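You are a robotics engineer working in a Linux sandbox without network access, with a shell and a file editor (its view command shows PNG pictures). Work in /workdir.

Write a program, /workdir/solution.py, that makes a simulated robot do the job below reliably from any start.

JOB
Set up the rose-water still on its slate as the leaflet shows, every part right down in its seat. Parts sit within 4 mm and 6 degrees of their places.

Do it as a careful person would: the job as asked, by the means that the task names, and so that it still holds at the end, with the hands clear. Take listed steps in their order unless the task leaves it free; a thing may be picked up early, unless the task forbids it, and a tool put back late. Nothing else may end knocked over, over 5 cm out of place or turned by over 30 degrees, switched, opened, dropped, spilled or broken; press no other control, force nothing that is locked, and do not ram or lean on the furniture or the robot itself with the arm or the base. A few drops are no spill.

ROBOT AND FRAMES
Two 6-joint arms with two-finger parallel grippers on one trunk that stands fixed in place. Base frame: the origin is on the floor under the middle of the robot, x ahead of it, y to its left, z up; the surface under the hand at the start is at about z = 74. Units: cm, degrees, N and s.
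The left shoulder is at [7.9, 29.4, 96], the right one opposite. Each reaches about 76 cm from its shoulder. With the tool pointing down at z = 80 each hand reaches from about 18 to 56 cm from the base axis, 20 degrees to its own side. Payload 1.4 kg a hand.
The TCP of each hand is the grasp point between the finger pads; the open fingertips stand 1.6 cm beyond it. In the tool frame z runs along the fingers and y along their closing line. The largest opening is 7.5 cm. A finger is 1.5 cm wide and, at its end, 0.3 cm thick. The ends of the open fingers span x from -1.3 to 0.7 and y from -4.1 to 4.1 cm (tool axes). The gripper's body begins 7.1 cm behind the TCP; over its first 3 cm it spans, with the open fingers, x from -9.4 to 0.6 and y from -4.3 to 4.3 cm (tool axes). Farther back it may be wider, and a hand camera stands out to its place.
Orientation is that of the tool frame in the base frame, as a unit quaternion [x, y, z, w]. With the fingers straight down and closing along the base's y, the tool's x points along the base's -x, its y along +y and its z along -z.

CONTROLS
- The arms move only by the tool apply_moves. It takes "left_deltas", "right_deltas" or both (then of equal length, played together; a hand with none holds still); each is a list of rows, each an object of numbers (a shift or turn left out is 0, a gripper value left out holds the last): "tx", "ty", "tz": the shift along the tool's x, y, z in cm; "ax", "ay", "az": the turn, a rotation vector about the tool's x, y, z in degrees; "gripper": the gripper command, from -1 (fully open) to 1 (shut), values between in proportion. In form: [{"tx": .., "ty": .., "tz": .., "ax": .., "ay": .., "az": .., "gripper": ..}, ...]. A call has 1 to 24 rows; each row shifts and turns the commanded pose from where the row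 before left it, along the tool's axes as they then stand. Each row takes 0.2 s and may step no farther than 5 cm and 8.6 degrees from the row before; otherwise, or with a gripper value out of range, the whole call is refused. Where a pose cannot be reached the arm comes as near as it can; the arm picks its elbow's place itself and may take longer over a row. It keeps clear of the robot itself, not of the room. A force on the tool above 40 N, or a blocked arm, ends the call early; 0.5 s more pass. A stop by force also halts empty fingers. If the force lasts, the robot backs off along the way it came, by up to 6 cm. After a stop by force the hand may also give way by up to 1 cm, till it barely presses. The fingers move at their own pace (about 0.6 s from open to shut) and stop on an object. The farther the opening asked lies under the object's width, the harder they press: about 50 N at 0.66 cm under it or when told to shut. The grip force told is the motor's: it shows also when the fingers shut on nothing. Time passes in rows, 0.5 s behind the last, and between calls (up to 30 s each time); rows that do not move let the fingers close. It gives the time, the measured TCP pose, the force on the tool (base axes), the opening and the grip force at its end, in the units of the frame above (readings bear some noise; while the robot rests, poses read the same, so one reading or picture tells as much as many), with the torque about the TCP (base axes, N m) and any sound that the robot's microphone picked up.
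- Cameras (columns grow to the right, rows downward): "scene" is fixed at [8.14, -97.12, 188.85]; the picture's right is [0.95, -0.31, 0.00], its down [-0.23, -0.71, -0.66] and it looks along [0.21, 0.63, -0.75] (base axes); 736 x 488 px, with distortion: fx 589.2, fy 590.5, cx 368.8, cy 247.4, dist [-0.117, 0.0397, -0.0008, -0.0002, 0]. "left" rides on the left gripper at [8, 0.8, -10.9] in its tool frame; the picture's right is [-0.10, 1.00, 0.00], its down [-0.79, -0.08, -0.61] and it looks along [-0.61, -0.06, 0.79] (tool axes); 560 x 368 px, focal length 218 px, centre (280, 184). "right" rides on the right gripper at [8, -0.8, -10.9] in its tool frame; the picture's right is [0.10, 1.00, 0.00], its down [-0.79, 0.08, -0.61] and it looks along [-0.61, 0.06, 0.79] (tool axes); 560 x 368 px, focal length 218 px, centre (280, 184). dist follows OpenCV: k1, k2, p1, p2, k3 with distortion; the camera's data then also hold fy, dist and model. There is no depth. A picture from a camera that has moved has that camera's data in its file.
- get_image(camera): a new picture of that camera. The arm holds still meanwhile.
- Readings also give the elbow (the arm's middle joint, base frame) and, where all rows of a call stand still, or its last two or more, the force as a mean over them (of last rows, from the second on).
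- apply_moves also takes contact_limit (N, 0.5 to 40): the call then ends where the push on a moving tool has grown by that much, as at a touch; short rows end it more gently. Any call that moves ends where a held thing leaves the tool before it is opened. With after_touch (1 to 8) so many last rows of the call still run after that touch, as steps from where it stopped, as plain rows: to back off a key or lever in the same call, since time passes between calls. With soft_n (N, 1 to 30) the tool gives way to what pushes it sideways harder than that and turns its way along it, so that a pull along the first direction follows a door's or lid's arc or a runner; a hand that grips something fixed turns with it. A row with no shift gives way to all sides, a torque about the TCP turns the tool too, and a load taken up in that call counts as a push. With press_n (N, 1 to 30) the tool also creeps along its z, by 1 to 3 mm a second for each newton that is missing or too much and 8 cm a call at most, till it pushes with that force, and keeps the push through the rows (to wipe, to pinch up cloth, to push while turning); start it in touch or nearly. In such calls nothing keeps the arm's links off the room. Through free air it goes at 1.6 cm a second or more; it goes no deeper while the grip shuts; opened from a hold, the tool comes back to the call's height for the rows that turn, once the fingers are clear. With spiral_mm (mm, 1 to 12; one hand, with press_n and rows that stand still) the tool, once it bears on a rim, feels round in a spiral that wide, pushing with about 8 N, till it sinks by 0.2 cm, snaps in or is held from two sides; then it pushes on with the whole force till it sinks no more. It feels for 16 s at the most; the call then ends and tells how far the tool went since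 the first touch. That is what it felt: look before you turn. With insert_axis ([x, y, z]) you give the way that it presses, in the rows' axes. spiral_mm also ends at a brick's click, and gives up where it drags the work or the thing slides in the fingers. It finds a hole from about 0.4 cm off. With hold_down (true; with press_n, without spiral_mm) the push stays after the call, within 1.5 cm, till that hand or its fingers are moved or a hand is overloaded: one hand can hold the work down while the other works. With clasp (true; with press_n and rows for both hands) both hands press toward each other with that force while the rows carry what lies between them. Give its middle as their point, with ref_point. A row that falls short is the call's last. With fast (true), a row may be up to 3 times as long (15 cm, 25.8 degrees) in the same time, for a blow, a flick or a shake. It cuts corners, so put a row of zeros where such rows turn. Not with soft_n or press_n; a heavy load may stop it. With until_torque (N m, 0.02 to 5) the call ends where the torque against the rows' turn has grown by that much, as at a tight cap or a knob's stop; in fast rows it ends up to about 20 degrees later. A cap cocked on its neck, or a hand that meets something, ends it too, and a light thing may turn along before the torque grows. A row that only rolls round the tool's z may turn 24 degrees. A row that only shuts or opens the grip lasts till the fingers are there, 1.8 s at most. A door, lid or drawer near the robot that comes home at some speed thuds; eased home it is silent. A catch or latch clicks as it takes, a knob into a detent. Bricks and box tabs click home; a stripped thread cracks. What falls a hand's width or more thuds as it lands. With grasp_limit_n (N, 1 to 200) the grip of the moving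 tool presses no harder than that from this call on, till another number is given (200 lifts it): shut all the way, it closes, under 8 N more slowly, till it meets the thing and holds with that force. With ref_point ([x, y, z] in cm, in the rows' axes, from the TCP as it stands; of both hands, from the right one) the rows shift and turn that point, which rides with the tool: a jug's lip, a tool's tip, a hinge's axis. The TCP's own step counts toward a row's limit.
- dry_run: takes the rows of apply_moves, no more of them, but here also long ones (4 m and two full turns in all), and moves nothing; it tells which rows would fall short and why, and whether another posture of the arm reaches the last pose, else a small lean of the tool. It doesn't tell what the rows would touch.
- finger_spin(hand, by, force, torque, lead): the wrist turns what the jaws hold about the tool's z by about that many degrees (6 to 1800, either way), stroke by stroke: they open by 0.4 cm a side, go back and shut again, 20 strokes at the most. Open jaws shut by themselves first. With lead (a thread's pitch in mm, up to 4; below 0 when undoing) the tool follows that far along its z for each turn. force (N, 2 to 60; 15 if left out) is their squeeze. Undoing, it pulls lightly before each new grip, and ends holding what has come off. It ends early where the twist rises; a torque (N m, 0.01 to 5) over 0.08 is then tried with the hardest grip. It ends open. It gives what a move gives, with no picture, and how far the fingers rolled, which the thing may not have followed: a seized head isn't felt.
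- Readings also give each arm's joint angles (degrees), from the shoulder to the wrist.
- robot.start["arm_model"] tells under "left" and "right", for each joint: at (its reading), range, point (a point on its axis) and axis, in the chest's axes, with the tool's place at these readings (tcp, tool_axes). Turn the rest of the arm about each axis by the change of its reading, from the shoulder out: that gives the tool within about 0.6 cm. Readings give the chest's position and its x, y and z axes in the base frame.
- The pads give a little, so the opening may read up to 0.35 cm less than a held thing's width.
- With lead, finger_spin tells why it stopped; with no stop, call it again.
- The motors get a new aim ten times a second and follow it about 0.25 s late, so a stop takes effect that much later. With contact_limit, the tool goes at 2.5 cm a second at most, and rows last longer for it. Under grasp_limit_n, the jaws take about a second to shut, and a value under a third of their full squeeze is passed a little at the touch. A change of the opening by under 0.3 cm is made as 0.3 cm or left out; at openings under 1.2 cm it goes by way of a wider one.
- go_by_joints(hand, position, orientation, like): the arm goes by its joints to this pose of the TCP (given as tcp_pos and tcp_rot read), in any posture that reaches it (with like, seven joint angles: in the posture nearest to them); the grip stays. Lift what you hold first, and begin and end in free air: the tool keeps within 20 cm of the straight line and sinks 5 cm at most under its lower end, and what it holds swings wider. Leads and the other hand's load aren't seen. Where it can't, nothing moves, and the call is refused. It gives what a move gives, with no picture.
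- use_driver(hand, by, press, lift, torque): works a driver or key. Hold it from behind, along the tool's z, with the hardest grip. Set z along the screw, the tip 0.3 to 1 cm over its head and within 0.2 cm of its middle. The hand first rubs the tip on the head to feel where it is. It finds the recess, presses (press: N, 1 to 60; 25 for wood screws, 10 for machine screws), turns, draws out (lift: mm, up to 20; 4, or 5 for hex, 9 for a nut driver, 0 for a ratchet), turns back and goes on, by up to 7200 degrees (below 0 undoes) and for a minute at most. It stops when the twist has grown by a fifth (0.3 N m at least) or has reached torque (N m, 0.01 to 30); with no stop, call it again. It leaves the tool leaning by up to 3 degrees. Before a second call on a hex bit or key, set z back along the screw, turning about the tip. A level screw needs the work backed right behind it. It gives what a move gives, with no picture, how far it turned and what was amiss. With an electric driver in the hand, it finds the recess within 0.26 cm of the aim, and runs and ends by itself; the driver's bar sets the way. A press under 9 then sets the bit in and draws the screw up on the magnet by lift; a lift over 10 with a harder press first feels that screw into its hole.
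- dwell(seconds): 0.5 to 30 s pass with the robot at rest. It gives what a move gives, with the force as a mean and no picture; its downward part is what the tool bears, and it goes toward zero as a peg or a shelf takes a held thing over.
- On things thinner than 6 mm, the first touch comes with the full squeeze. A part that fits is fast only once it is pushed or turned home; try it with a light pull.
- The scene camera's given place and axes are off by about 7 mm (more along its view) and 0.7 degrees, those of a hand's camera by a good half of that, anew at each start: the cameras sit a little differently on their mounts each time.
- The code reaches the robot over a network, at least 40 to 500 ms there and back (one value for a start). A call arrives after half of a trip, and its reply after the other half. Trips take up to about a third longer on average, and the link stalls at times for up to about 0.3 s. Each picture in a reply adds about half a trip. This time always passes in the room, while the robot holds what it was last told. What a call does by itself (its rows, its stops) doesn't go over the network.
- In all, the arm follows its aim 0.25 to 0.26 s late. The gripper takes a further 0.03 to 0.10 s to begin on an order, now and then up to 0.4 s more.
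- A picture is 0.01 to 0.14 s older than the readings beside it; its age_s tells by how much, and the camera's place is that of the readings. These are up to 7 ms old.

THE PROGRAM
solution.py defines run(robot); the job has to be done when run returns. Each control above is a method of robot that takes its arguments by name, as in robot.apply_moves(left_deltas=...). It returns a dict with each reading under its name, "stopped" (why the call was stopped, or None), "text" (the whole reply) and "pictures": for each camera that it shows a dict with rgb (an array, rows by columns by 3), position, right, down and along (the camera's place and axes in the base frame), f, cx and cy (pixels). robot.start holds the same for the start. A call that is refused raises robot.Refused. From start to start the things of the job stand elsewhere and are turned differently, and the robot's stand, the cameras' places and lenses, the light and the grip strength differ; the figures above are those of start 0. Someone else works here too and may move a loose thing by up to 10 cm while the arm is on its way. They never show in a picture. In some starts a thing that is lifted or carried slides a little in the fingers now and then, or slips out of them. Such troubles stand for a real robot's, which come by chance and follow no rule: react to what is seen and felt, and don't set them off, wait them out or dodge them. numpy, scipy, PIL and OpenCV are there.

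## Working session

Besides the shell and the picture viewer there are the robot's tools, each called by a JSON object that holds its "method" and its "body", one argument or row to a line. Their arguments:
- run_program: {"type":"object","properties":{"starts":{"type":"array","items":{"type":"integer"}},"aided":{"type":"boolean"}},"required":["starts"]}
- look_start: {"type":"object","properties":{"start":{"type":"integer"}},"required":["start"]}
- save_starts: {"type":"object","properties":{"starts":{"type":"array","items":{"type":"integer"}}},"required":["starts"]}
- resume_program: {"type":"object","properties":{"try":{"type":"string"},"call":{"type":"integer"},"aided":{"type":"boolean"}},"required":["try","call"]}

Start 0 reads:
time_s: 0.0
left_tcp_pos: [33.12, 20.79, 97.16]
left_tcp_rot: [0.001, 1.0, -0.002, -0.01]
left_ft_force: [0.0, 1.1, -0.4]
left_wrist_torque: [-0.03, -0.02, 0.01]
left_grip_width: 7.5
left_gripper_force: 0.0
left_joint angles: [16.0, 13.2, 0.0, 91.9, 75.9, 89.5, 16.0]
left_elbow: [13.69, 27.8, 121.71]
right_tcp_pos: [28.66, -42.88, 96.77]
right_tcp_rot: [0.003, 1.0, -0.006, 0.0]
right_ft_force: [-0.2, 0.3, 0.1]
right_wrist_torque: [0.02, 0.01, 0.02]
right_grip_width: 7.5
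right_gripper_force: 0.1
right_joint angles: [-25.1, 5.8, 0.0, 101.3, 72.6, 90.6, -24.8]
right_elbow: [10.21, -32.01, 122.31]
chest position: [0.01, -0.0, 95.99]
chest axes: [[1.0, 0.0, 0.0], [0.0, 1.0, 0.0], [0.0, 0.0, 1.0]]
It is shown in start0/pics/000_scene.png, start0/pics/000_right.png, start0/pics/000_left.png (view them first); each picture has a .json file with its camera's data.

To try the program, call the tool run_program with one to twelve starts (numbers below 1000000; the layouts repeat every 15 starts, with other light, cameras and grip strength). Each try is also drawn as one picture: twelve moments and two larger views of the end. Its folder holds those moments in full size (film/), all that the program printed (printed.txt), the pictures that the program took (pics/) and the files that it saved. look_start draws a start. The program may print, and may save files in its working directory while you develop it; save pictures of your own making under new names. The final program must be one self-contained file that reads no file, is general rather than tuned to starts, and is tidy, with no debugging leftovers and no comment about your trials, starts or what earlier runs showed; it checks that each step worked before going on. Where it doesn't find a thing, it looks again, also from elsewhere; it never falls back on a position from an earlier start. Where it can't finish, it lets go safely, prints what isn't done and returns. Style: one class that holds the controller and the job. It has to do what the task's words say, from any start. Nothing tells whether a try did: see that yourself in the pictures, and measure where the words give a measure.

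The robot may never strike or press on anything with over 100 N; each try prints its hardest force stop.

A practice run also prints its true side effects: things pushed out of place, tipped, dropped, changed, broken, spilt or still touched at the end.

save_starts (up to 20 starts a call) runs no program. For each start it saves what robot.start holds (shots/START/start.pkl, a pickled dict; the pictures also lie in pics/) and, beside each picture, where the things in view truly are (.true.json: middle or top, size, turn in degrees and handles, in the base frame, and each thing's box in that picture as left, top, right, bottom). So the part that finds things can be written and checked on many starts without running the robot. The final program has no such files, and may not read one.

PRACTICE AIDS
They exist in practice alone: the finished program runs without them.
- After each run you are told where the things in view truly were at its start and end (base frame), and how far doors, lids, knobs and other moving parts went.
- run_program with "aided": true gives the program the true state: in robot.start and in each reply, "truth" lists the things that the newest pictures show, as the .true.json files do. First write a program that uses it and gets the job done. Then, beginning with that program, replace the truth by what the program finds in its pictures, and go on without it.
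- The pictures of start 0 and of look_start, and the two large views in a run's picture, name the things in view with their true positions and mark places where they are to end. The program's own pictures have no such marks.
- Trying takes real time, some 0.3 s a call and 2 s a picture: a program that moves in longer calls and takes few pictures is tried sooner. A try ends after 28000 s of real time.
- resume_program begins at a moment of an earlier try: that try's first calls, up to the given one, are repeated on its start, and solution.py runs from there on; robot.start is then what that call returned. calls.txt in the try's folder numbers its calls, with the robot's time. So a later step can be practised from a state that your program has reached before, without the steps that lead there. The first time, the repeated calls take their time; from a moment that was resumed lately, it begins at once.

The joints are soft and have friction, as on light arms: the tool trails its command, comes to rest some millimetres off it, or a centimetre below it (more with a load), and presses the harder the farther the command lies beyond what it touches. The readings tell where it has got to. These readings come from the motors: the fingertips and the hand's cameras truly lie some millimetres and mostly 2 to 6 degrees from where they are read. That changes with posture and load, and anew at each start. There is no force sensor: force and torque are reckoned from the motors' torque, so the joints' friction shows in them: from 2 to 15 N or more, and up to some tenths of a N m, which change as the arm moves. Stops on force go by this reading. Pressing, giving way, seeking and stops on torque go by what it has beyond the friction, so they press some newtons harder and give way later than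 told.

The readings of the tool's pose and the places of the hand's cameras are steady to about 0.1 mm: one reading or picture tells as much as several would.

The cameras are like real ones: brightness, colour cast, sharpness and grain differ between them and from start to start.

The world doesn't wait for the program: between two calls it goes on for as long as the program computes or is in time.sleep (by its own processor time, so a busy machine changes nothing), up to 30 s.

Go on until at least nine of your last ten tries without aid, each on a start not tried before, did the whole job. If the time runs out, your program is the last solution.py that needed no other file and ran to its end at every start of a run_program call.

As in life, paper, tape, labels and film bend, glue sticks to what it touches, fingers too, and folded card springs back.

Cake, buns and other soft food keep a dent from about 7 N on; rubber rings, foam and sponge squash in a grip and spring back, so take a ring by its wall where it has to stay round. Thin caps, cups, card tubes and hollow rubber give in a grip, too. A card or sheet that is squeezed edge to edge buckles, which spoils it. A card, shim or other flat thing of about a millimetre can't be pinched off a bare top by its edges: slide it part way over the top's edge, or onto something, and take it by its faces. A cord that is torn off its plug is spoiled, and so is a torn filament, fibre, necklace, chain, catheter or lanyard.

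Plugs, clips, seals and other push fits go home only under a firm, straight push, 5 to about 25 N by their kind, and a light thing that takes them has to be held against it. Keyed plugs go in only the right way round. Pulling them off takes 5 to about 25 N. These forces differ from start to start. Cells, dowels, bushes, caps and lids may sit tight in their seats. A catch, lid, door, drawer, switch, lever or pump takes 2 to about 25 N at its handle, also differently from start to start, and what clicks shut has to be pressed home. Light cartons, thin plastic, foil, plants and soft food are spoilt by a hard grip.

```bash
cd /workdir; ls -laR . | head -60; for f in start0/pics/*.json; do echo $f; cat $f; echo; done; nproc; free -g; python3 -V
```

```text
.:
total 16
drwxr-xr-x  4 agent agent 4096 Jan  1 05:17 .
drwxr-xr-x 22 root  root  4096 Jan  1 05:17 ..
drwxr-xr-x  2 agent agent 4096 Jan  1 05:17 pics
drwxr-xr-x  3 agent agent 4096 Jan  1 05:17 start0

./pics:
total 8
drwxr-xr-x 2 agent agent 4096 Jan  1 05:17 .
drwxr-xr-x 4 agent agent 4096 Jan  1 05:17 ..

./start0:
total 12
drwxr-xr-x 3 agent agent 4096 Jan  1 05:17 .
drwxr-xr-x 4 agent agent 4096 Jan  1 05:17 ..
drwxr-xr-x 2 agent agent 4096 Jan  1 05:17 pics

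./start0/pics:
total 1108
drwxr-xr-x 2 agent agent   4096 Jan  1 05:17 .
drwxr-xr-x 3 agent agent   4096 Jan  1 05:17 ..
-rw-r--r-- 1 agent agent    197 Jan  1  1970 000_left.json
-rw-r--r-- 1 agent agent 321151 Jan  1  1970 000_left.png
-rw-r--r-- 1 agent agent    197 Jan  1  1970 000_right.json
-rw-r--r-- 1 agent agent 297118 Jan  1  1970 000_right.png
-rw-r--r-- 1 agent agent    273 Jan  1  1970 000_scene.json
-rw-r--r-- 1 agent agent 489713 Jan  1  1970 000_scene.png
start0/pics/000_left.json
{"position": [25.41, 21.75, 108.19], "right": [0.0989, 0.9951, -0.005], "down": [0.7986, -0.0764, 0.5969], "along": [0.5936, -0.0631, -0.8022], "f": 217.8, "cx": 280.0, "cy": 184.0, "age_s": 0.124}
start0/pics/000_right.json
{"position": [20.59, -43.46, 107.82], "right": [-0.0915, 0.9957, -0.0126], "down": [0.7876, 0.0801, 0.611], "along": [0.6094, 0.0459, -0.7915], "f": 217.8, "cx": 280.0, "cy": 184.0, "age_s": 0.107}
start0/pics/000_scene.json
{"position": [8.14, -97.12, 188.85], "right": [0.95, -0.3122, 0.0], "down": [-0.2339, -0.7118, -0.6623], "along": [0.2068, 0.6292, -0.7492], "f": 589.2, "cx": 368.8, "cy": 247.4, "fy": 590.5, "dist": [-0.117, 0.0397, -0.0008, -0.0002, 0], "model": "radial", "age_s": 0.111}
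2
               total        used        free      shared  buff/cache   available
Mem:               3           0           3           0           0           3
Swap:              0           0           0
Python 3.13.15
```

View /workdir/start0/pics/000_scene.png

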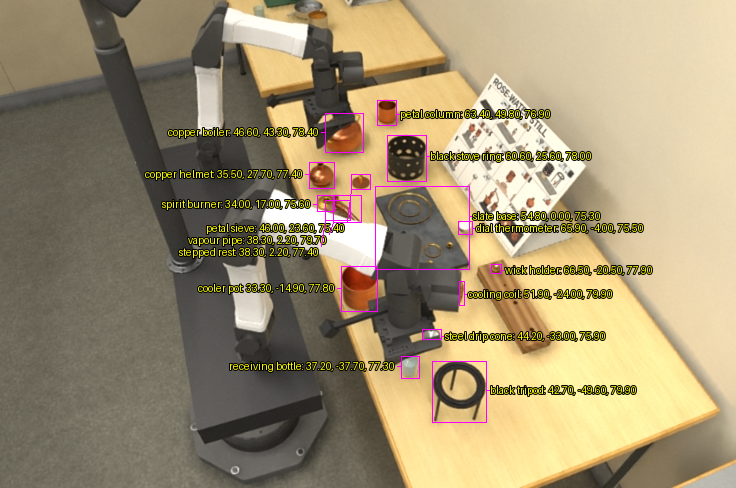

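View /workdir/start0/pics/000_right.png

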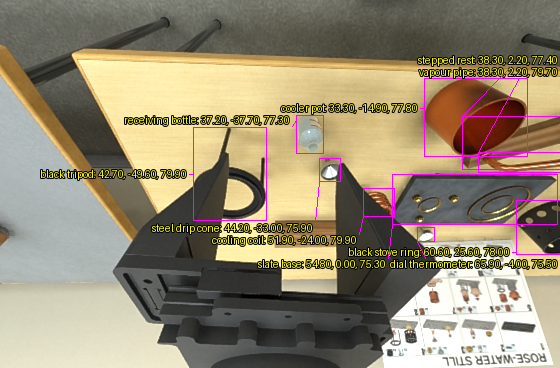

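View /workdir/start0/pics/000_left.png

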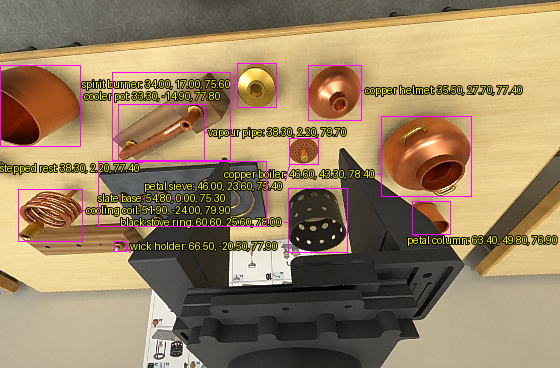

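{"method": "save_starts", "body": {
  "starts": [0,1,2,3,4,5,6,7,8,9,10,11,12,13,14]
}}

```text
shots/0: start.pkl, pics/000_scene.true.json, pics/000_right.true.json, pics/000_left.true.json
shots/1: start.pkl, pics/000_scene.true.json, pics/000_right.true.json, pics/000_left.true.json
shots/2: start.pkl, pics/000_scene.true.json, pics/000_right.true.json, pics/000_left.true.json
shots/3: start.pkl, pics/000_scene.true.json, pics/000_right.true.json, pics/000_left.true.json
shots/4: start.pkl, pics/000_scene.true.json, pics/000_right.true.json, pics/000_left.true.json
shots/5: start.pkl, pics/000_scene.true.json, pics/000_right.true.json, pics/000_left.true.json
shots/6: start.pkl, pics/000_scene.true.json, pics/000_right.true.json, pics/000_left.true.json
shots/7: start.pkl, pics/000_scene.true.json, pics/000_right.true.json, pics/000_left.true.json
shots/8: start.pkl, pics/000_scene.true.json, pics/000_right.true.json, pics/000_left.true.json
shots/9: start.pkl, pics/000_scene.true.json, pics/000_right.true.json, pics/000_left.true.json
shots/10: start.pkl, pics/000_scene.true.json, pics/000_right.true.json, pics/000_left.true.json
shots/11: start.pkl, pics/000_scene.true.json, pics/000_right.true.json, pics/000_left.true.json
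shots/12: start.pkl, pics/000_scene.true.json, pics/000_right.true.json, pics/000_left.true.json
shots/13: start.pkl, pics/000_scene.true.json, pics/000_right.true.json, pics/000_left.true.json
shots/14: start.pkl, pics/000_scene.true.json, pics/000_right.true.json, pics/000_left.true.json
```

```bash
cd /workdir; ls -la shots/0 shots/0/pics; cat shots/0/pics/000_scene.true.json; echo; python3 -c "
import pickle
d=pickle.load(open('shots/0/start.pkl','rb'))
for k,v in d.items():
    if k=='pictures':
        for c,p in v.items(): print(c,{a:(b if a!='rgb' else b.shape) for a,b in p.items()})
    else: print(k,':',v)
"; pip list 2>/dev/null
```

```text
shots/0:
total 2280
drwxr-xr-x  3 agent agent    4096 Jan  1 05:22 .
drwxr-xr-x 17 agent agent    4096 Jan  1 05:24 ..
drwxr-xr-x  2 agent agent    4096 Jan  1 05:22 pics
-rw-r--r--  1 agent agent 2318765 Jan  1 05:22 start.pkl

shots/0/pics:
total 1108
drwxr-xr-x 2 agent agent   4096 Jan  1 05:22 .
drwxr-xr-x 3 agent agent   4096 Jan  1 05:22 ..
-rw-r--r-- 1 agent agent    197 Jan  1  1970 000_left.json
-rw-r--r-- 1 agent agent 317380 Jan  1  1970 000_left.png
-rw-r--r-- 1 agent agent   2535 Jan  1  1970 000_left.true.json
-rw-r--r-- 1 agent agent    197 Jan  1  1970 000_right.json
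-rw-r--r-- 1 agent agent 290936 Jan  1  1970 000_right.png
-rw-r--r-- 1 agent agent   2486 Jan  1  1970 000_right.true.json
-rw-r--r-- 1 agent agent    273 Jan  1  1970 000_scene.json
-rw-r--r-- 1 agent agent 484502 Jan  1  1970 000_scene.png
-rw-r--r-- 1 agent agent   2661 Jan  1  1970 000_scene.true.json
{"time_s": 0.0, "things": [{"name": "spirit burner", "centre": [34.0, 17.0, 75.6], "size": [5.4, 5.4, 3.2], "yaw": -85.0, "tilt": 0, "foot_top_z": [74.0, 77.2], "box": [317, 195, 334, 211]}, {"name": "wick holder", "centre": [66.5, -20.5, 77.9], "size": [2.2, 2.2, 2.9], "yaw": -90.0, "tilt": 0, "foot_top_z": [76.4, 79.3], "box": [491, 264, 501, 273]}, {"name": "black stove ring", "centre": [60.6, 25.6, 78.0], "size": [11.0, 11.0, 8.0], "yaw": 0.0, "tilt": 0, "foot_top_z": [74.0, 82.0], "box": [387, 135, 426, 181]}, {"name": "copper boiler", "centre": [46.6, 43.3, 78.4], "size": [16.6, 12.1, 8.8], "yaw": -141.0, "tilt": 0, "foot_top_z": [74.0, 82.8], "box": [325, 113, 363, 152]}, {"name": "petal sieve", "centre": [46.0, 23.6, 75.4], "size": [5.2, 5.2, 2.8], "yaw": 92.0, "tilt": 0, "foot_top_z": [74.0, 76.8], "box": [351, 174, 370, 189]}, {"name": "petal column", "centre": [63.4, 49.8, 76.9], "size": [6.1, 6.1, 5.8], "yaw": 87.0, "tilt": 0, "foot_top_z": [74.0, 79.8], "box": [377, 100, 396, 125]}, {"name": "copper helmet", "centre": [35.5, 27.7, 77.4], "size": [7.2, 7.2, 6.8], "yaw": -86.0, "tilt": 0, "foot_top_z": [74.0, 80.8], "box": [309, 162, 334, 188]}, {"name": "receiving bottle", "centre": [37.2, -37.7, 77.3], "size": [3.8, 3.8, 6.6], "yaw": 175.0, "tilt": 0, "foot_top_z": [74.0, 80.6], "box": [401, 356, 419, 378]}, {"name": "steel drip cone", "centre": [44.2, -33.0, 75.9], "size": [4.0, 4.0, 3.8], "yaw": 127.0, "tilt": 0, "foot_top_z": [74.0, 77.8], "box": [422,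 329, 441, 339]}, {"name": "black tripod", "centre": [42.7, -49.6, 79.9], "size": [10.4, 10.4, 11.8], "yaw": -137.0, "tilt": 0, "foot_top_z": [74.0, 85.8], "box": [432, 361, 486, 422]}, {"name": "cooler pot", "centre": [33.3, -14.9, 77.8], "size": [8.4, 8.4, 7.6], "yaw": -178.0, "tilt": 0, "foot_top_z": [74.0, 81.6], "box": [341, 266, 377, 311]}, {"name": "cooling coil", "centre": [51.9, -24.0, 79.9], "size": [7.4, 7.4, 11.8], "yaw": -92.0, "tilt": 0, "foot_top_z": [74.0, 85.8], "box": [459, 281, 464, 305]}, {"name": "vapour pipe", "centre": [38.3, 2.2, 79.7], "size": [17.9, 1.9, 10.1], "yaw": -65.0, "tilt": 0, "foot_top_z": [74.6, 84.8], "box": [333, 195, 361, 222]}, {"name": "dial thermometer", "centre": [65.9, -4.0, 75.5], "size": [3.5, 3.5, 3.1], "yaw": -69.0, "tilt": 0, "foot_top_z": [74.0, 77.1], "box": [458, 221, 472, 234]}, {"name": "stepped rest", "centre": [38.3, 2.2, 77.4], "size": [20.4, 4.8, 6.8], "yaw": -65.0, "tilt": 0, "foot_top_z": [74.0, 80.8], "box": [325, 200, 350, 220]}, {"name": "slate base", "centre": [54.8, 0.0, 75.3], "size": [30.0, 15.0, 2.6], "yaw": -90.0, "tilt": 0, "foot_top_z": [74.0, 76.6], "box": [375, 186, 469, 269]}]}
stopped : None
text : time_s: 0.0
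left_tcp_pos: [33.12, 20.79, 97.16]
left_tcp_rot: [0.001, 1.0, -0.002, -0.01]
left_ft_force: [0.0, 1.1, -0.4]
left_wrist_torque: [-0.03, -0.02, 0.01]
left_grip_width: 7.5
left_gripper_force: 0.0
left_joint angles: [16.0, 13.2, 0.0, 91.9, 75.9, 89.5, 16.0]
left_elbow: [13.69, 27.8, 121.71]
right_tcp_pos: [28.66, -42.88, 96.77]
right_tcp_rot: [0.003, 1.0, -0.006, 0.0]
right_ft_force: [-0.2, 0.3, 0.1]
right_wrist_torque: [0.02, 0.01, 0.02]
right_grip_width: 7.5
right_gripper_force: 0.1
right_joint angles: [-25.1, 5.8, 0.0, 101.3, 72.6, 90.6, -24.8]
right_elbow: [10.21, -32.01, 122.31]
chest position: [0.01, -0.0, 95.99]
chest axes: [[1.0, 0.0, 0.0], [0.0, 1.0, 0.0], [0.0, 0.0, 1.0]]
time_s : 0.0
left_tcp_pos : [33.12, 20.79, 97.16]
left_tcp_rot : [0.001, 1.0, -0.002, -0.01]
left_ft_force : [0.0, 1.1, -0.4]
left_wrist_torque : [-0.03, -0.02, 0.01]
left_grip_width : 7.5
left_gripper_force : 0.0
left_joint angles : [16.0, 13.2, 0.0, 91.9, 75.9, 89.5, 16.0]
left_elbow : [13.69, 27.8, 121.71]
right_tcp_pos : [28.66, -42.88, 96.77]
right_tcp_rot : [0.003, 1.0, -0.006, 0.0]
right_ft_force : [-0.2, 0.3, 0.1]
right_wrist_torque : [0.02, 0.01, 0.02]
right_grip_width : 7.5
right_gripper_force : 0.1
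right_joint angles : [-25.1, 5.8, 0.0, 101.3, 72.6, 90.6, -24.8]
right_elbow : [10.21, -32.01, 122.31]
chest position : [0.01, -0.0, 95.99]
chest axes : [[1.0, 0.0, 0.0], [0.0, 1.0, 0.0], [0.0, 0.0, 1.0]]
scene {'position': array([  8.14, -97.12, 188.85]), 'right': array([ 0.95  , -0.3122,  0.    ]), 'down': array([-0.2339, -0.7118, -0.6623]), 'along': array([ 0.2068,  0.6292, -0.7492]), 'f': 589.2, 'cx': 368.8, 'cy': 247.4, 'fy': 590.5, 'dist': array([-0.117 ,  0.0397, -0.0008, -0.0002,  0.    ]), 'model': 'radial', 'age_s': 0.111, 'rgb': (488, 736, 3)}
right {'position': array([ 20.59, -43.46, 107.82]), 'right': array([-0.0915,  0.9957, -0.0126]), 'down': array([0.7876, 0.0801, 0.611 ]), 'along': array([ 0.6094,  0.0459, -0.7915]), 'f': 217.8, 'cx': 280.0, 'cy': 184.0, 'age_s': 0.107, 'rgb': (368, 560, 3)}
left {'position': array([ 25.41,  21.75, 108.19]), 'right': array([ 0.0989,  0.9951, -0.005 ]), 'down': array([ 0.7986, -0.0764,  0.5969]), 'along': array([ 0.5936, -0.0631, -0.8022]), 'f': 217.8, 'cx': 280.0, 'cy': 184.0, 'age_s': 0.124, 'rgb': (368, 560, 3)}
arm_model : {'left': {'at': [16.05, 13.17, 0.0, 91.93, 75.89, 89.53, 15.95], 'range': [[-148.0, 173.0], [-88.0, 118.0], [0.0, 0.0], [2.0, 175.0], [-88.0, 88.0], [2.0, 178.0], [-118.0, 118.0]], 'point': [[6.0, 30.0, -4.09], [7.92, 29.44, 0.0], [7.92, 29.44, 0.0], [13.7, 27.78, 25.71], [37.94, 20.81, 25.12], [41.61, 19.76, 17.65], [37.75, 20.84, 14.19]], 'axis': [[0.0, 0.0, -1.0], [0.2764, 0.961, 0.0], [0.0, 0.0, 0.0], [0.2764, 0.961, 0.0], [0.2764, 0.961, 0.0], [0.9609, -0.2764, -0.0171], [0.0187, 0.0031, 0.9998]], 'slides': [False, False, False, False, False, False, False], 'tcp': [33.1, 20.8, 1.17], 'tool_axes': [[-0.9998, 0.0016, 0.0187], [0.0016, 1.0, -0.0031], [-0.0187, -0.0031, -0.9998]]}, 'right': {'at':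 [-25.14, 5.78, 0.0, 101.32, 72.57, 90.64, -24.8], 'range': [[-148.0, 173.0], [-88.0, 118.0], [0.0, 0.0], [2.0, 175.0], [-88.0, 88.0], [2.0, 178.0], [-118.0, 118.0]], 'point': [[6.0, -30.0, -4.09], [7.81, -30.85, 0.0], [7.81, -30.85, 0.0], [10.22, -31.98, 26.27], [33.01, -42.67, 24.8], [36.63, -44.37, 17.42], [33.05, -42.74, 13.87]], 'axis': [[0.0, 0.0, 1.0], [0.4248, 0.9053, 0.0], [0.0, 0.0, 0.0], [0.4248, 0.9053, 0.0], [0.4248, 0.9053, 0.0], [-0.9053, 0.4248, -0.0057], [0.0004, -0.0125, -0.9999]], 'slides': [False, False, False, False, False, False, False], 'tcp': [28.66, -42.88, 0.77], 'tool_axes': [[-1.0, 0.006, -0.0005], [0.006, 0.9999, -0.0125], [0.0004, -0.0125, -0.9999]]}}
```

```bash
cd /workdir; mkdir -p v; python3 -c "
import json,cv2,numpy as np
names=None
for s in range(15):
    t=json.load(open(f'shots/{s}/pics/000_scene.true.json'))['things']
    print('--',s)
    for o in t: print('  %-18s'%o['name'],o['centre'],o['size'],o['yaw'],o['tilt'],o['foot_top_z'],{k:v for k,v in o.items() if k not in ('name','centre','size','yaw','tilt','foot_top_z','box')})
im=cv2.imread('shots/0/pics/000_scene.png')
cv2.imwrite('v/a.png',cv2.resize(im[60:440,280:620],None,fx=3.2,fy=3.2,interpolation=cv2.INTER_CUBIC))
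" | head -140
```

```text
-- 0
  spirit burner      [34.0, 17.0, 75.6] [5.4, 5.4, 3.2] -85.0 0 [74.0, 77.2] {}
  wick holder        [66.5, -20.5, 77.9] [2.2, 2.2, 2.9] -90.0 0 [76.4, 79.3] {}
  black stove ring   [60.6, 25.6, 78.0] [11.0, 11.0, 8.0] 0.0 0 [74.0, 82.0] {}
  copper boiler      [46.6, 43.3, 78.4] [16.6, 12.1, 8.8] -141.0 0 [74.0, 82.8] {}
  petal sieve        [46.0, 23.6, 75.4] [5.2, 5.2, 2.8] 92.0 0 [74.0, 76.8] {}
  petal column       [63.4, 49.8, 76.9] [6.1, 6.1, 5.8] 87.0 0 [74.0, 79.8] {}
  copper helmet      [35.5, 27.7, 77.4] [7.2, 7.2, 6.8] -86.0 0 [74.0, 80.8] {}
  receiving bottle   [37.2, -37.7, 77.3] [3.8, 3.8, 6.6] 175.0 0 [74.0, 80.6] {}
  steel drip cone    [44.2, -33.0, 75.9] [4.0, 4.0, 3.8] 127.0 0 [74.0, 77.8] {}
  black tripod       [42.7, -49.6, 79.9] [10.4, 10.4, 11.8] -137.0 0 [74.0, 85.8] {}
  cooler pot         [33.3, -14.9, 77.8] [8.4, 8.4, 7.6] -178.0 0 [74.0, 81.6] {}
  cooling coil       [51.9, -24.0, 79.9] [7.4, 7.4, 11.8] -92.0 0 [74.0, 85.8] {}
  vapour pipe        [38.3, 2.2, 79.7] [17.9, 1.9, 10.1] -65.0 0 [74.6, 84.8] {}
  dial thermometer   [65.9, -4.0, 75.5] [3.5, 3.5, 3.1] -69.0 0 [74.0, 77.1] {}
  stepped rest       [38.3, 2.2, 77.4] [20.4, 4.8, 6.8] -65.0 0 [74.0, 80.8] {}
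  slate base         [54.8, 0.0, 75.3] [30.0, 15.0, 2.6] -90.0 0 [74.0, 76.6] {}
-- 1
  spirit burner      [35.9, 48.1, 75.6] [5.4, 5.4, 3.2] 105.0 0 [74.0, 77.2] {}
  wick holder        [61.8, -17.0, 77.9] [2.2, 2.2, 2.9] -90.0 0 [76.4, 79.3] {}
  black stove ring   [58.6, 28.6, 78.0] [11.0, 11.0, 8.0] -87.0 0 [74.0, 82.0] {}
  copper boiler      [49.2, 51.5, 78.4] [16.6, 12.1, 8.8] 0.0 0 [74.0, 82.8] {}
  petal sieve        [47.7, 36.0, 75.4] [5.2, 5.2, 2.8] 107.0 0 [74.0, 76.8] {}
  petal column       [64.2, 40.6, 76.9] [6.1, 6.1, 5.8] 36.0 0 [74.0, 79.8] {}
  copper helmet      [35.4, 29.4, 77.4] [7.2, 7.2, 6.8] 101.0 0 [74.0, 80.8] {}
  receiving bottle   [52.3, -36.1, 77.3] [3.8, 3.8, 6.6] -1.0 0 [74.0, 80.6] {}
  steel drip cone    [69.4, -25.2, 75.9] [4.0, 4.0, 3.8] -57.0 0 [74.0, 77.8] {}
  black tripod       [39.8, -38.6, 79.9] [10.4, 10.4, 11.8] 114.0 0 [74.0, 85.8] {}
  cooler pot         [36.3, -24.8, 77.8] [8.4, 8.4, 7.6] 83.0 0 [74.0, 81.6] {}
  cooling coil       [67.9, -36.2, 79.9] [7.4, 7.4, 11.8] 8.0 0 [74.0, 85.8] {}
  vapour pipe        [38.0, 6.9, 79.7] [17.9, 1.9, 10.1] -72.0 0 [74.6, 84.8] {}
  dial thermometer   [67.7, -16.7, 75.5] [3.5, 3.5, 3.1] 88.0 0 [74.0, 77.1] {}
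  stepped rest       [38.0, 6.9, 77.4] [20.4, 4.8, 6.8] -72.0 0 [74.0, 80.8] {}
  slate base         [54.8, 5.0, 75.3] [30.0, 15.0, 2.6] -90.0 0 [74.0, 76.6] {}
-- 2
  spirit burner      [37.9, 6.1, 75.6] [5.4, 5.4, 3.2] -25.0 0 [74.0, 77.2] {}
  wick holder        [66.8, -32.0, 77.9] [2.2, 2.2, 2.9] -90.0 0 [76.4, 79.3] {}
  black stove ring   [67.0, 13.6, 78.0] [11.0, 11.0, 8.0] -14.0 0 [74.0, 82.0] {}
  copper boiler      [41.1, 33.5, 78.4] [16.6, 12.1, 8.8] 150.0 0 [74.0, 82.8] {}
  petal sieve        [50.7, 13.7, 75.4] [5.2, 5.2, 2.8] 89.0 0 [74.0, 76.8] {}
  petal column       [59.1, 30.0, 76.9] [6.1, 6.1, 5.8] -16.0 0 [74.0, 79.8] {}
  copper helmet      [39.4, 15.5, 77.4] [7.2, 7.2, 6.8] -81.0 0 [74.0, 80.8] {}
  receiving bottle   [39.2, -31.1, 77.3] [3.8, 3.8, 6.6] 178.0 0 [74.0, 80.6] {}
  steel drip cone    [73.1, -25.1, 75.9] [4.0, 4.0, 3.8] -27.0 0 [74.0, 77.8] {}
  black tripod       [46.2, -49.0, 79.9] [10.4, 10.4, 11.8] -87.0 0 [74.0, 85.8] {}
  cooler pot         [50.3, -34.1, 77.8] [8.4, 8.4, 7.6] 53.0 0 [74.0, 81.6] {}
  cooling coil       [58.9, -60.7, 79.9] [7.4, 7.4, 11.8] -142.0 0 [74.0, 85.8] {}
  vapour pipe        [40.5, -9.7, 79.7] [17.9, 1.9, 10.1] -104.0 0 [74.6, 84.8] {}
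  dial thermometer   [62.0, -48.7, 75.0] [3.5, 3.5, 3.1] 127.0 52 [72.1, 77.9] {}
-- 3
  spirit burner      [38.4, 30.8, 75.6] [5.4, 5.4, 3.2] -94.0 0 [74.0, 77.2] {}
  wick holder        [63.3, -12.7, 77.9] [2.2, 2.2, 2.9] -89.0 0 [76.4, 79.3] {}
  black stove ring   [65.4, 35.2, 78.0] [11.0, 11.0, 8.0] -88.0 0 [74.0, 82.0] {}
  copper boiler      [47.7, 62.5, 78.4] [16.6, 12.1, 8.8] 159.0 0 [74.0, 82.8] {}
  petal sieve        [45.1, 40.2, 75.4] [5.2, 5.2, 2.8] 127.0 0 [74.0, 76.8] {}
  petal column       [60.3, 47.9, 76.9] [6.1, 6.1, 5.8] 118.0 0 [74.0, 79.8] {}
  copper helmet      [33.6, 39.9, 77.4] [7.2, 7.2, 6.8] -87.0 0 [74.0, 80.8] {}
  receiving bottle   [36.9, -8.6, 77.3] [3.8, 3.8, 6.6] 36.0 0 [74.0, 80.6] {}
  steel drip cone    [71.1, -21.8, 75.9] [4.0, 4.0, 3.8] -108.0 0 [74.0, 77.8] {}
  black tripod       [50.8, -35.8, 79.9] [10.4, 10.4, 11.8] -42.0 0 [74.0, 85.8] {}
  cooler pot         [49.1, -13.4, 77.8] [8.4, 8.4, 7.6] -167.0 0 [74.0, 81.6] {}
  cooling coil       [67.2, -46.8, 78.3] [7.4, 7.4, 11.8] -88.0 126 [71.5, 85.1] {}
  vapour pipe        [36.8, 12.9, 79.7] [17.9, 1.9, 10.1] -102.0 0 [74.6, 84.8] {}
  dial thermometer   [37.0, -19.4, 75.5] [3.5, 3.5, 3.1] -143.0 0 [74.0, 77.1] {}
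  stepped rest       [36.8, 12.9, 77.4] [20.4, 4.8, 6.8] -102.0 0 [74.0, 80.8] {}
  slate base         [54.8, 10.0, 75.3] [30.0, 15.0, 2.6] -90.0 0 [74.0, 76.6] {}
-- 4
  spirit burner      [37.7, 3.1, 75.6] [5.4, 5.4, 3.2] -111.0 0 [74.0, 77.2] {}
  wick holder        [64.8, -35.7, 77.9] [2.2, 2.2, 2.9] -93.0 0 [76.4, 79.3] {}
  black stove ring   [66.6, 18.6, 78.0] [11.0, 11.0, 8.0] -88.0 0 [74.0, 82.0] {}
  copper boiler      [55.3, 39.6, 78.4] [16.6, 12.1, 8.8] 41.0 0 [74.0, 82.8] {}
  petal sieve        [52.6, 22.3, 75.4] [5.2, 5.2, 2.8] 173.0 0 [74.0, 76.8] {}
  petal column       [56.0, 13.7, 76.9] [6.1, 6.1, 5.8] -86.0 0 [74.0, 79.8] {}
  copper helmet      [42.1, 18.5, 77.4] [7.2, 7.2, 6.8] 109.0 0 [74.0, 80.8] {}
  receiving bottle   [47.7, -22.2, 77.3] [3.8, 3.8, 6.6] 24.0 0 [74.0, 80.6] {}
  steel drip cone    [73.5, -15.0, 75.9] [4.0, 4.0, 3.8] 73.0 0 [74.0, 77.8] {}
  black tripod       [48.0, -52.0, 79.9] [10.4, 10.4, 11.8] -150.0 0 [74.0, 85.8] {}
  cooler pot         [53.5, -34.9, 77.8] [8.4, 8.4, 7.6] -98.0 0 [74.0, 81.6] {}
  cooling coil       [38.7, -39.0, 79.9] [7.4, 7.4, 11.8] 92.0 0 [74.0, 85.8] {}
  vapour pipe        [39.4, -18.3, 79.7] [17.9, 1.9, 10.1] -82.0 0 [74.6, 84.8] {}
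  dial thermometer   [73.6, -52.5, 75.5] [3.5, 3.5, 3.1] 156.0 0 [74.0, 77.1] {}
  stepped rest       [39.4, -18.3, 77.4] [20.4, 4.8, 6.8] -82.0 0 [74.0, 80.8] {}
  drilled rest       [64.4, -45.4, 75.7] [24.5, 7.0, 3.4] -93.0 0 [74.0, 77.4] {}
-- 5
  spirit burner      [33.0, 28.2, 75.6] [5.4, 5.4, 3.2] -164.0 0 [74.0, 77.2] {}
  wick holder        [61.8, -32.0, 77.9] [2.2, 2.2, 2.9] -90.0 0 [76.4, 79.3] {}
  black stove ring   [60.4, 14.3, 78.0] [11.0, 11.0, 8.0] -122.0 0 [74.0, 82.0] {}
  copper boiler      [55.1, 41.1, 78.4] [16.6, 12.1, 8.8] -120.0 0 [74.0, 82.8] {}
  petal sieve        [33.0, 7.2, 75.4] [5.2, 5.2, 2.8] -18.0 0 [74.0, 76.8] {}
  petal column       [68.9, -6.4, 76.9] [6.1, 6.1, 5.8] 148.0 0 [74.0, 79.8] {}
  copper helmet      [42.7, 24.2, 77.4] [7.2, 7.2, 6.8] 64.0 0 [74.0, 80.8] {}
  receiving bottle   [35.9, -48.0, 77.3] [3.8, 3.8, 6.6] -149.0 0 [74.0, 80.6] {}
  steel drip cone    [54.0, -29.9, 75.9] [4.0, 4.0, 3.8] 106.0 0 [74.0, 77.8] {}
  black tripod       [49.3, -44.9, 79.9] [10.4, 10.4, 11.8] 41.0 0 [74.0, 85.8] {}
  cooler pot         [34.5, -32.2, 77.8] [8.4, 8.4, 7.6] -82.0 0 [74.0, 81.6] {}
  cooling coil       [72.4, -41.7, 79.9] [7.4, 7.4, 11.8] -94.0 0 [74.0, 85.8] {}
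  vapour pipe        [36.6, -14.6, 79.7] [17.9, 1.9, 10.1] -107.0 0 [74.6, 84.8] {}
  dial thermometer   [69.6, -32.5, 75.5] [3.5, 3.5, 3.1] 68.0 0 [74.0, 77.1] {}
  stepped rest       [36.6, -14.6, 77.4] [20.4, 4.8, 6.8] -107.0 0 [74.0, 80.8] {}
  drilled rest       [61.8, -41.8, 75.7] [24.5, 7.0, 3.4] -90.0 0 [74.0, 77.4] {}
-- 6
  spirit burner      [41.7, 10.6, 75.6] [5.4, 5.4, 3.2] 176.0 0 [74.0, 77.2] {}
  wick holder        [61.8, -27.0, 77.9] [2.2, 2.2, 2.9] -90.0 0 [76.4, 79.3] {}
  black stove ring   [59.1, 24.1, 78.0] [11.0, 11.0, 8.0] -122.0 0 [74.0, 82.0] {}
  copper boiler      [40.2, 33.6, 78.4] [16.6, 12.1, 8.8] -1.0 0 [74.0, 82.8] {}
  petal sieve        [60.9, 42.9, 75.4] [5.2, 5.2, 2.8] -109.0 0 [74.0, 76.8] {}
  petal column       [69.3, 5.0, 76.9] [6.1, 6.1, 5.8] 83.0 0 [74.0, 79.8] {}
  copper helmet      [44.1, 19.9, 77.4] [7.2, 7.2, 6.8] -91.0 0 [74.0, 80.8] {}
  receiving bottle   [48.8, -26.0, 77.3] [3.8, 3.8, 6.6] 41.0 0 [74.0, 80.6] {}
  steel drip cone    [70.0, -12.1, 75.9] [4.0, 4.0, 3.8] 142.0 0 [74.0, 77.8] {}
  black tripod       [45.9, -53.9, 79.9] [10.4, 10.4, 11.8] 40.0 0 [74.0, 85.8] {}
  cooler pot         [32.8, -30.5, 77.8] [8.4, 8.4, 7.6] 11.0 0 [74.0, 81.6] {}
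  cooling coil       [73.4, -42.5, 79.9] [7.4, 7.4, 11.8] 117.0 0 [74.0, 85.8] {}
  vapour pipe        [34.6, -7.8, 79.7] [17.9, 1.9, 10.1] -87.0 0 [74.6, 84.8] {}
  dial thermometer   [54.8, -36.6, 75.5] [3.5, 3.5, 3.1] 32.0 0 [74.0, 77.1] {}
  stepped rest       [34.6, -7.8, 77.4] [20.4, 4.8, 6.8] -87.0 0 [74.0, 80.8] {}
  slate base         [54.8, -5.0, 75.3] [30.0, 15.0, 2.6] -90.0 0 [74.0, 76.6] {}
-- 7
  spirit burner      [36.0, 17.9, 75.6] [5.4, 5.4, 3.2] 101.0 0 [74.0, 77.2] {}
  wick holder        [61.8, -27.0, 77.9] [2.2, 2.2, 2.9] -90.0 0 [76.4, 79.3] {}
  black stove ring   [62.7, 22.6, 78.0] [11.0, 11.0, 8.0] -140.0 0 [74.0, 82.0] {}
  copper boiler      [48.3, 47.2, 78.4] [16.6, 12.1, 8.8] 175.0 0 [74.0, 82.8] {}
  petal sieve        [48.5, 21.5, 75.4] [5.2, 5.2, 2.8] -95.0 0 [74.0, 76.8] {}
  petal column       [66.9, 42.1, 76.9] [6.1, 6.1, 5.8] -106.0 0 [74.0, 79.8] {}
  copper helmet      [37.7, 31.0, 77.4] [7.2, 7.2, 6.8] 159.0 0 [74.0, 80.8] {}
  receiving bottle   [40.6, -20.1, 77.3] [3.8, 3.8, 6.6] -20.0 0 [74.0, 80.6] {}
  steel drip cone    [70.8, -25.3, 75.9] [4.0, 4.0, 3.8] 109.0 0 [74.0, 77.8] {}
  black tripod       [49.2, -45.7, 79.9] [10.4, 10.4, 11.8] 29.0 0 [74.0, 85.8] {}
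  cooler pot         [47.2, -31.6, 77.8] [8.4, 8.4, 7.6] -72.0 0 [74.0, 81.6] {}
  cooling coil       [72.1, -51.0, 79.9] [7.4, 7.4, 11.8] 27.0 0 [74.0, 85.8] {}
  vapour pipe        [35.9, -3.9, 79.7] [17.9, 1.9, 10.1] -77.0 0 [74.6, 84.8] {}
  dial thermometer   [33.4, -33.7, 75.5] [3.5, 3.5, 3.1] 46.0 0 [74.0, 77.1] {}
  stepped rest       [35.9, -3.9, 77.4] [20.4, 4.8, 6.8] -77.0 0 [74.0, 80.8] {}
  drilled rest       [61.8, -36.8, 75.7] [24.5, 7.0, 3.4] -90.0 0 [74.0, 77.4] {}
-- 8
  spirit burner      [40.0, 17.7, 75.6] [5.4, 5.4, 3.2] -115.0 0 [74.0, 77.2] {}
  wick holder        [73.6, -22.6, 77.9] [2.2, 2.2, 2.9] -101.0 0 [76.4, 79.3] {}
  black stove ring   [69.1, 25.7, 78.0] [11.0, 11.0, 8.0] -68.0 0 [74.0, 82.0] {}
  copper boiler      [52.5, 43.4, 78.4] [16.6, 12.1, 8.8] -86.0 0 [74.0, 82.8] {}
  petal sieve        [53.8, 22.3, 75.4] [5.2, 5.2, 2.8] 174.0 0 [74.0, 76.8] {}Exception ignored on flushing sys.stdout:
BrokenPipeError: [Errno 32] Broken pipe
```

View /workdir/v/a.png

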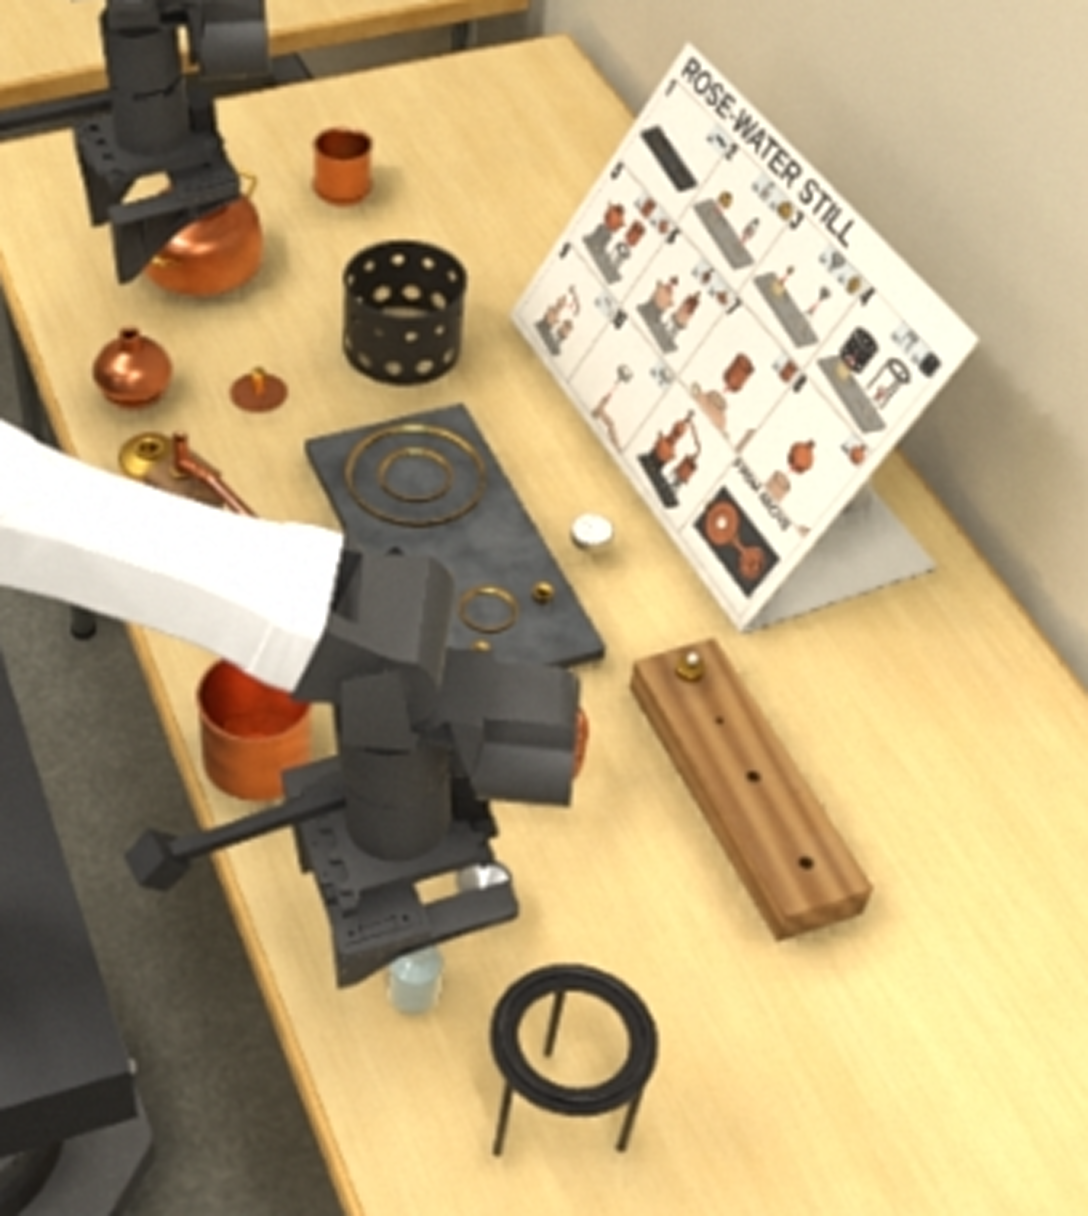

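```bash
cd /workdir; python3 -c "
import json,cv2,numpy as np
from collections import defaultdict
D=defaultdict(dict)
for s in range(15):
    for c in ('scene','left','right'):
        for o in json.load(open(f'shots/{s}/pics/000_{c}.true.json'))['things']:
            D[o['name']][s]=o
for n,d in D.items():
    print(n, list(d.values())[0]['size'])
    print('   ','; '.join(f'{s}:{o[\"centre\"][0]},{o[\"centre\"][1]}'+(f' y{o[\"yaw\"]:.0f}' if n in ('slate base','vapour pipe','drilled rest','copper boiler','black tripod') else '')+(f' T{o[\"tilt\"]}' if o['tilt'] else '') for s,o in sorted(d.items())))
for k in range(4):
    ims=[cv2.imread(f'shots/{s}/pics/000_scene.png') for s in range(4*k,min(15,4*k+4))]
    while len(ims)<4: ims.append(np.zeros_like(ims[0]))
    cv2.imwrite(f'v/m{k}.png',np.vstack([np.hstack(ims[:2]),np.hstack(ims[2:])]))
"
```

```text
spirit burner [5.4, 5.4, 3.2]
    0:34.0,17.0; 1:35.9,48.1; 2:37.9,6.1; 3:38.4,30.8; 4:37.7,3.1; 5:33.0,28.2; 6:41.7,10.6; 7:36.0,17.9; 8:40.0,17.7; 9:46.1,14.9; 10:46.8,19.3; 11:41.9,22.5; 12:42.5,20.6; 13:35.6,22.3; 14:49.3,32.3
wick holder [2.2, 2.2, 2.9]
    0:66.5,-20.5; 1:61.8,-17.0; 2:66.8,-32.0; 3:63.3,-12.7; 4:64.8,-35.7; 5:61.8,-32.0; 6:61.8,-27.0; 7:61.8,-27.0; 8:73.6,-22.6; 9:68.1,-25.0; 10:66.3,-25.0; 11:61.8,-12.0; 12:61.6,-14.9; 13:61.2,-17.0; 14:61.8,-17.0
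black stove ring [11.0, 11.0, 8.0]
    0:60.6,25.6; 1:58.6,28.6; 2:67.0,13.6; 3:65.4,35.2; 4:66.6,18.6; 5:60.4,14.3; 6:59.1,24.1; 7:62.7,22.6; 8:69.1,25.7; 9:67.1,22.4; 10:59.2,21.1; 11:62.5,37.8; 12:57.4,30.6; 13:59.8,31.2; 14:66.2,28.7
copper boiler [16.6, 12.1, 8.8]
    0:46.6,43.3 y-141; 1:49.2,51.5 y0; 2:41.1,33.5 y150; 3:47.7,62.5 y159; 4:55.3,39.6 y41; 5:55.1,41.1 y-120; 6:40.2,33.6 y-1; 7:48.3,47.2 y175; 8:52.5,43.4 y-86; 9:49.2,39.2 y-41; 10:42.4,34.9 y-78; 11:46.6,42.5 y-79; 12:40.7,56.5 y46; 13:47.6,51.9 y-36; 14:39.4,46.0 y-178
petal sieve [5.2, 5.2, 2.8]
    0:46.0,23.6; 1:47.7,36.0; 2:50.7,13.7; 3:45.1,40.2; 4:52.6,22.3; 5:33.0,7.2; 6:60.9,42.9; 7:48.5,21.5; 8:53.8,22.3; 9:55.6,16.5; 10:69.0,6.7; 11:47.8,58.0; 12:62.0,52.4; 13:48.5,28.9; 14:56.8,50.7
petal column [6.1, 6.1, 5.8]
    0:63.4,49.8; 1:64.2,40.6; 2:59.1,30.0; 3:60.3,47.9; 4:56.0,13.7; 5:68.9,-6.4; 6:69.3,5.0; 7:66.9,42.1; 8:39.9,42.3; 9:73.8,35.6; 10:72.2,30.3; 11:79.1,40.3; 12:77.8,42.1; 13:79.6,32.8; 14:76.1,43.3
copper helmet [7.2, 7.2, 6.8]
    0:35.5,27.7; 1:35.4,29.4; 2:39.4,15.5; 3:33.6,39.9; 4:42.1,18.5; 5:42.7,24.2; 6:44.1,19.9; 7:37.7,31.0; 8:40.2,27.3; 9:43.9,23.6; 10:35.3,22.3; 11:33.3,39.7; 12:33.4,24.3; 13:37.0,33.4; 14:38.4,27.7
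receiving bottle [3.8, 3.8, 6.6]
    0:37.2,-37.7; 1:52.3,-36.1; 2:39.2,-31.1; 3:36.9,-8.6; 4:47.7,-22.2; 5:35.9,-48.0; 6:48.8,-26.0; 7:40.6,-20.1; 8:39.3,-19.1; 9:44.1,-18.9; 10:32.3,-31.1; 11:39.2,-16.6; 12:42.4,4.7; 13:41.1,-23.3; 14:33.2,-19.4
steel drip cone [4.0, 4.0, 3.8]
    0:44.2,-33.0; 1:69.4,-25.2; 2:73.1,-25.1; 3:71.1,-21.8; 4:73.5,-15.0; 5:54.0,-29.9; 6:70.0,-12.1; 7:70.8,-25.3; 8:76.1,-39.6 T62; 9:52.5,-30.7; 10:54.0,-46.1; 11:61.7,-39.7; 12:55.8,-21.1; 13:36.8,-16.8; 14:47.6,-23.6
black tripod [10.4, 10.4, 11.8]
    0:42.7,-49.6 y-137; 1:39.8,-38.6 y114; 2:46.2,-49.0 y-87; 3:50.8,-35.8 y-42; 4:48.0,-52.0 y-150; 5:49.3,-44.9 y41; 6:45.9,-53.9 y40; 7:49.2,-45.7 y29; 8:46.0,-44.9 y84; 9:52.9,-46.1 y32; 10:40.2,-46.2 y55; 11:37.9,-32.5 y123; 12:46.4,-33.0 y-72; 13:49.0,-35.8 y-82; 14:38.3,-35.0 y163
cooler pot [8.4, 8.4, 7.6]
    0:33.3,-14.9; 1:36.3,-24.8; 2:50.3,-34.1; 3:49.1,-13.4; 4:53.5,-34.9; 5:34.5,-32.2; 6:32.8,-30.5; 7:47.2,-31.6; 8:44.1,-30.1; 9:38.0,-36.9; 10:46.9,-28.3; 11:48.8,-14.9; 12:44.9,-16.2; 13:50.7,-21.9; 14:51.4,-36.3
cooling coil [7.4, 7.4, 11.8]
    0:51.9,-24.0; 1:67.9,-36.2; 2:58.9,-60.7; 3:67.2,-46.8 T126; 4:38.7,-39.0; 5:72.4,-41.7; 6:73.4,-42.5; 7:72.1,-51.0; 8:59.0,-48.0; 9:72.1,-55.7; 10:69.9,-48.7; 11:69.7,-10.2; 12:77.5,-25.1; 13:77.6,-27.4; 14:71.9,-41.7
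vapour pipe [17.9, 1.9, 10.1]
    0:38.3,2.2 y-65; 1:38.0,6.9 y-72; 2:40.5,-9.7 y-104; 3:36.8,12.9 y-102; 4:39.4,-18.3 y-82; 5:36.6,-14.6 y-107; 6:34.6,-7.8 y-87; 7:35.9,-3.9 y-77; 8:40.0,0.5 y-86; 9:44.2,-1.1 y-68; 10:34.7,-7.6 y-98; 11:34.9,5.1 y-93; 12:34.9,1.5 y-83; 13:35.7,3.3 y-75; 14:40.0,-3.5 y-82
dial thermometer [3.5, 3.5, 3.1]
    0:65.9,-4.0; 1:67.7,-16.7; 2:62.0,-48.7 T52; 3:37.0,-19.4; 4:73.6,-52.5; 5:69.6,-32.5; 6:54.8,-36.6; 7:33.4,-33.7; 8:48.5,-10.5; 9:51.4,-23.7; 10:69.0,-6.2; 11:69.2,-23.4; 12:30.5,-22.0; 13:38.5,-33.0; 14:54.2,-24.4
stepped rest [20.4, 4.8, 6.8]
    0:38.3,2.2; 1:38.0,6.9; 3:36.8,12.9; 4:39.4,-18.3; 5:36.6,-14.6; 6:34.6,-7.8; 7:35.9,-3.9; 8:40.0,0.5; 9:44.2,-1.1; 10:34.7,-7.6; 12:34.9,1.5; 13:35.7,3.3; 14:40.0,-3.5
slate base [30.0, 15.0, 2.6]
    0:54.8,0.0 y-90; 1:54.8,5.0 y-90; 3:54.8,10.0 y-90; 6:54.8,-5.0 y-90; 8:59.8,0.0 y-90; 9:59.8,-5.0 y-90; 10:54.8,-5.0 y-90; 12:54.8,5.0 y-90; 13:54.8,5.0 y-90; 14:54.8,5.0 y-90
drilled rest [24.5, 7.0, 3.4]
    4:64.4,-45.4 y-93; 5:61.8,-41.8 y-90; 7:61.8,-36.8 y-90; 11:61.8,-21.8 y-90
```

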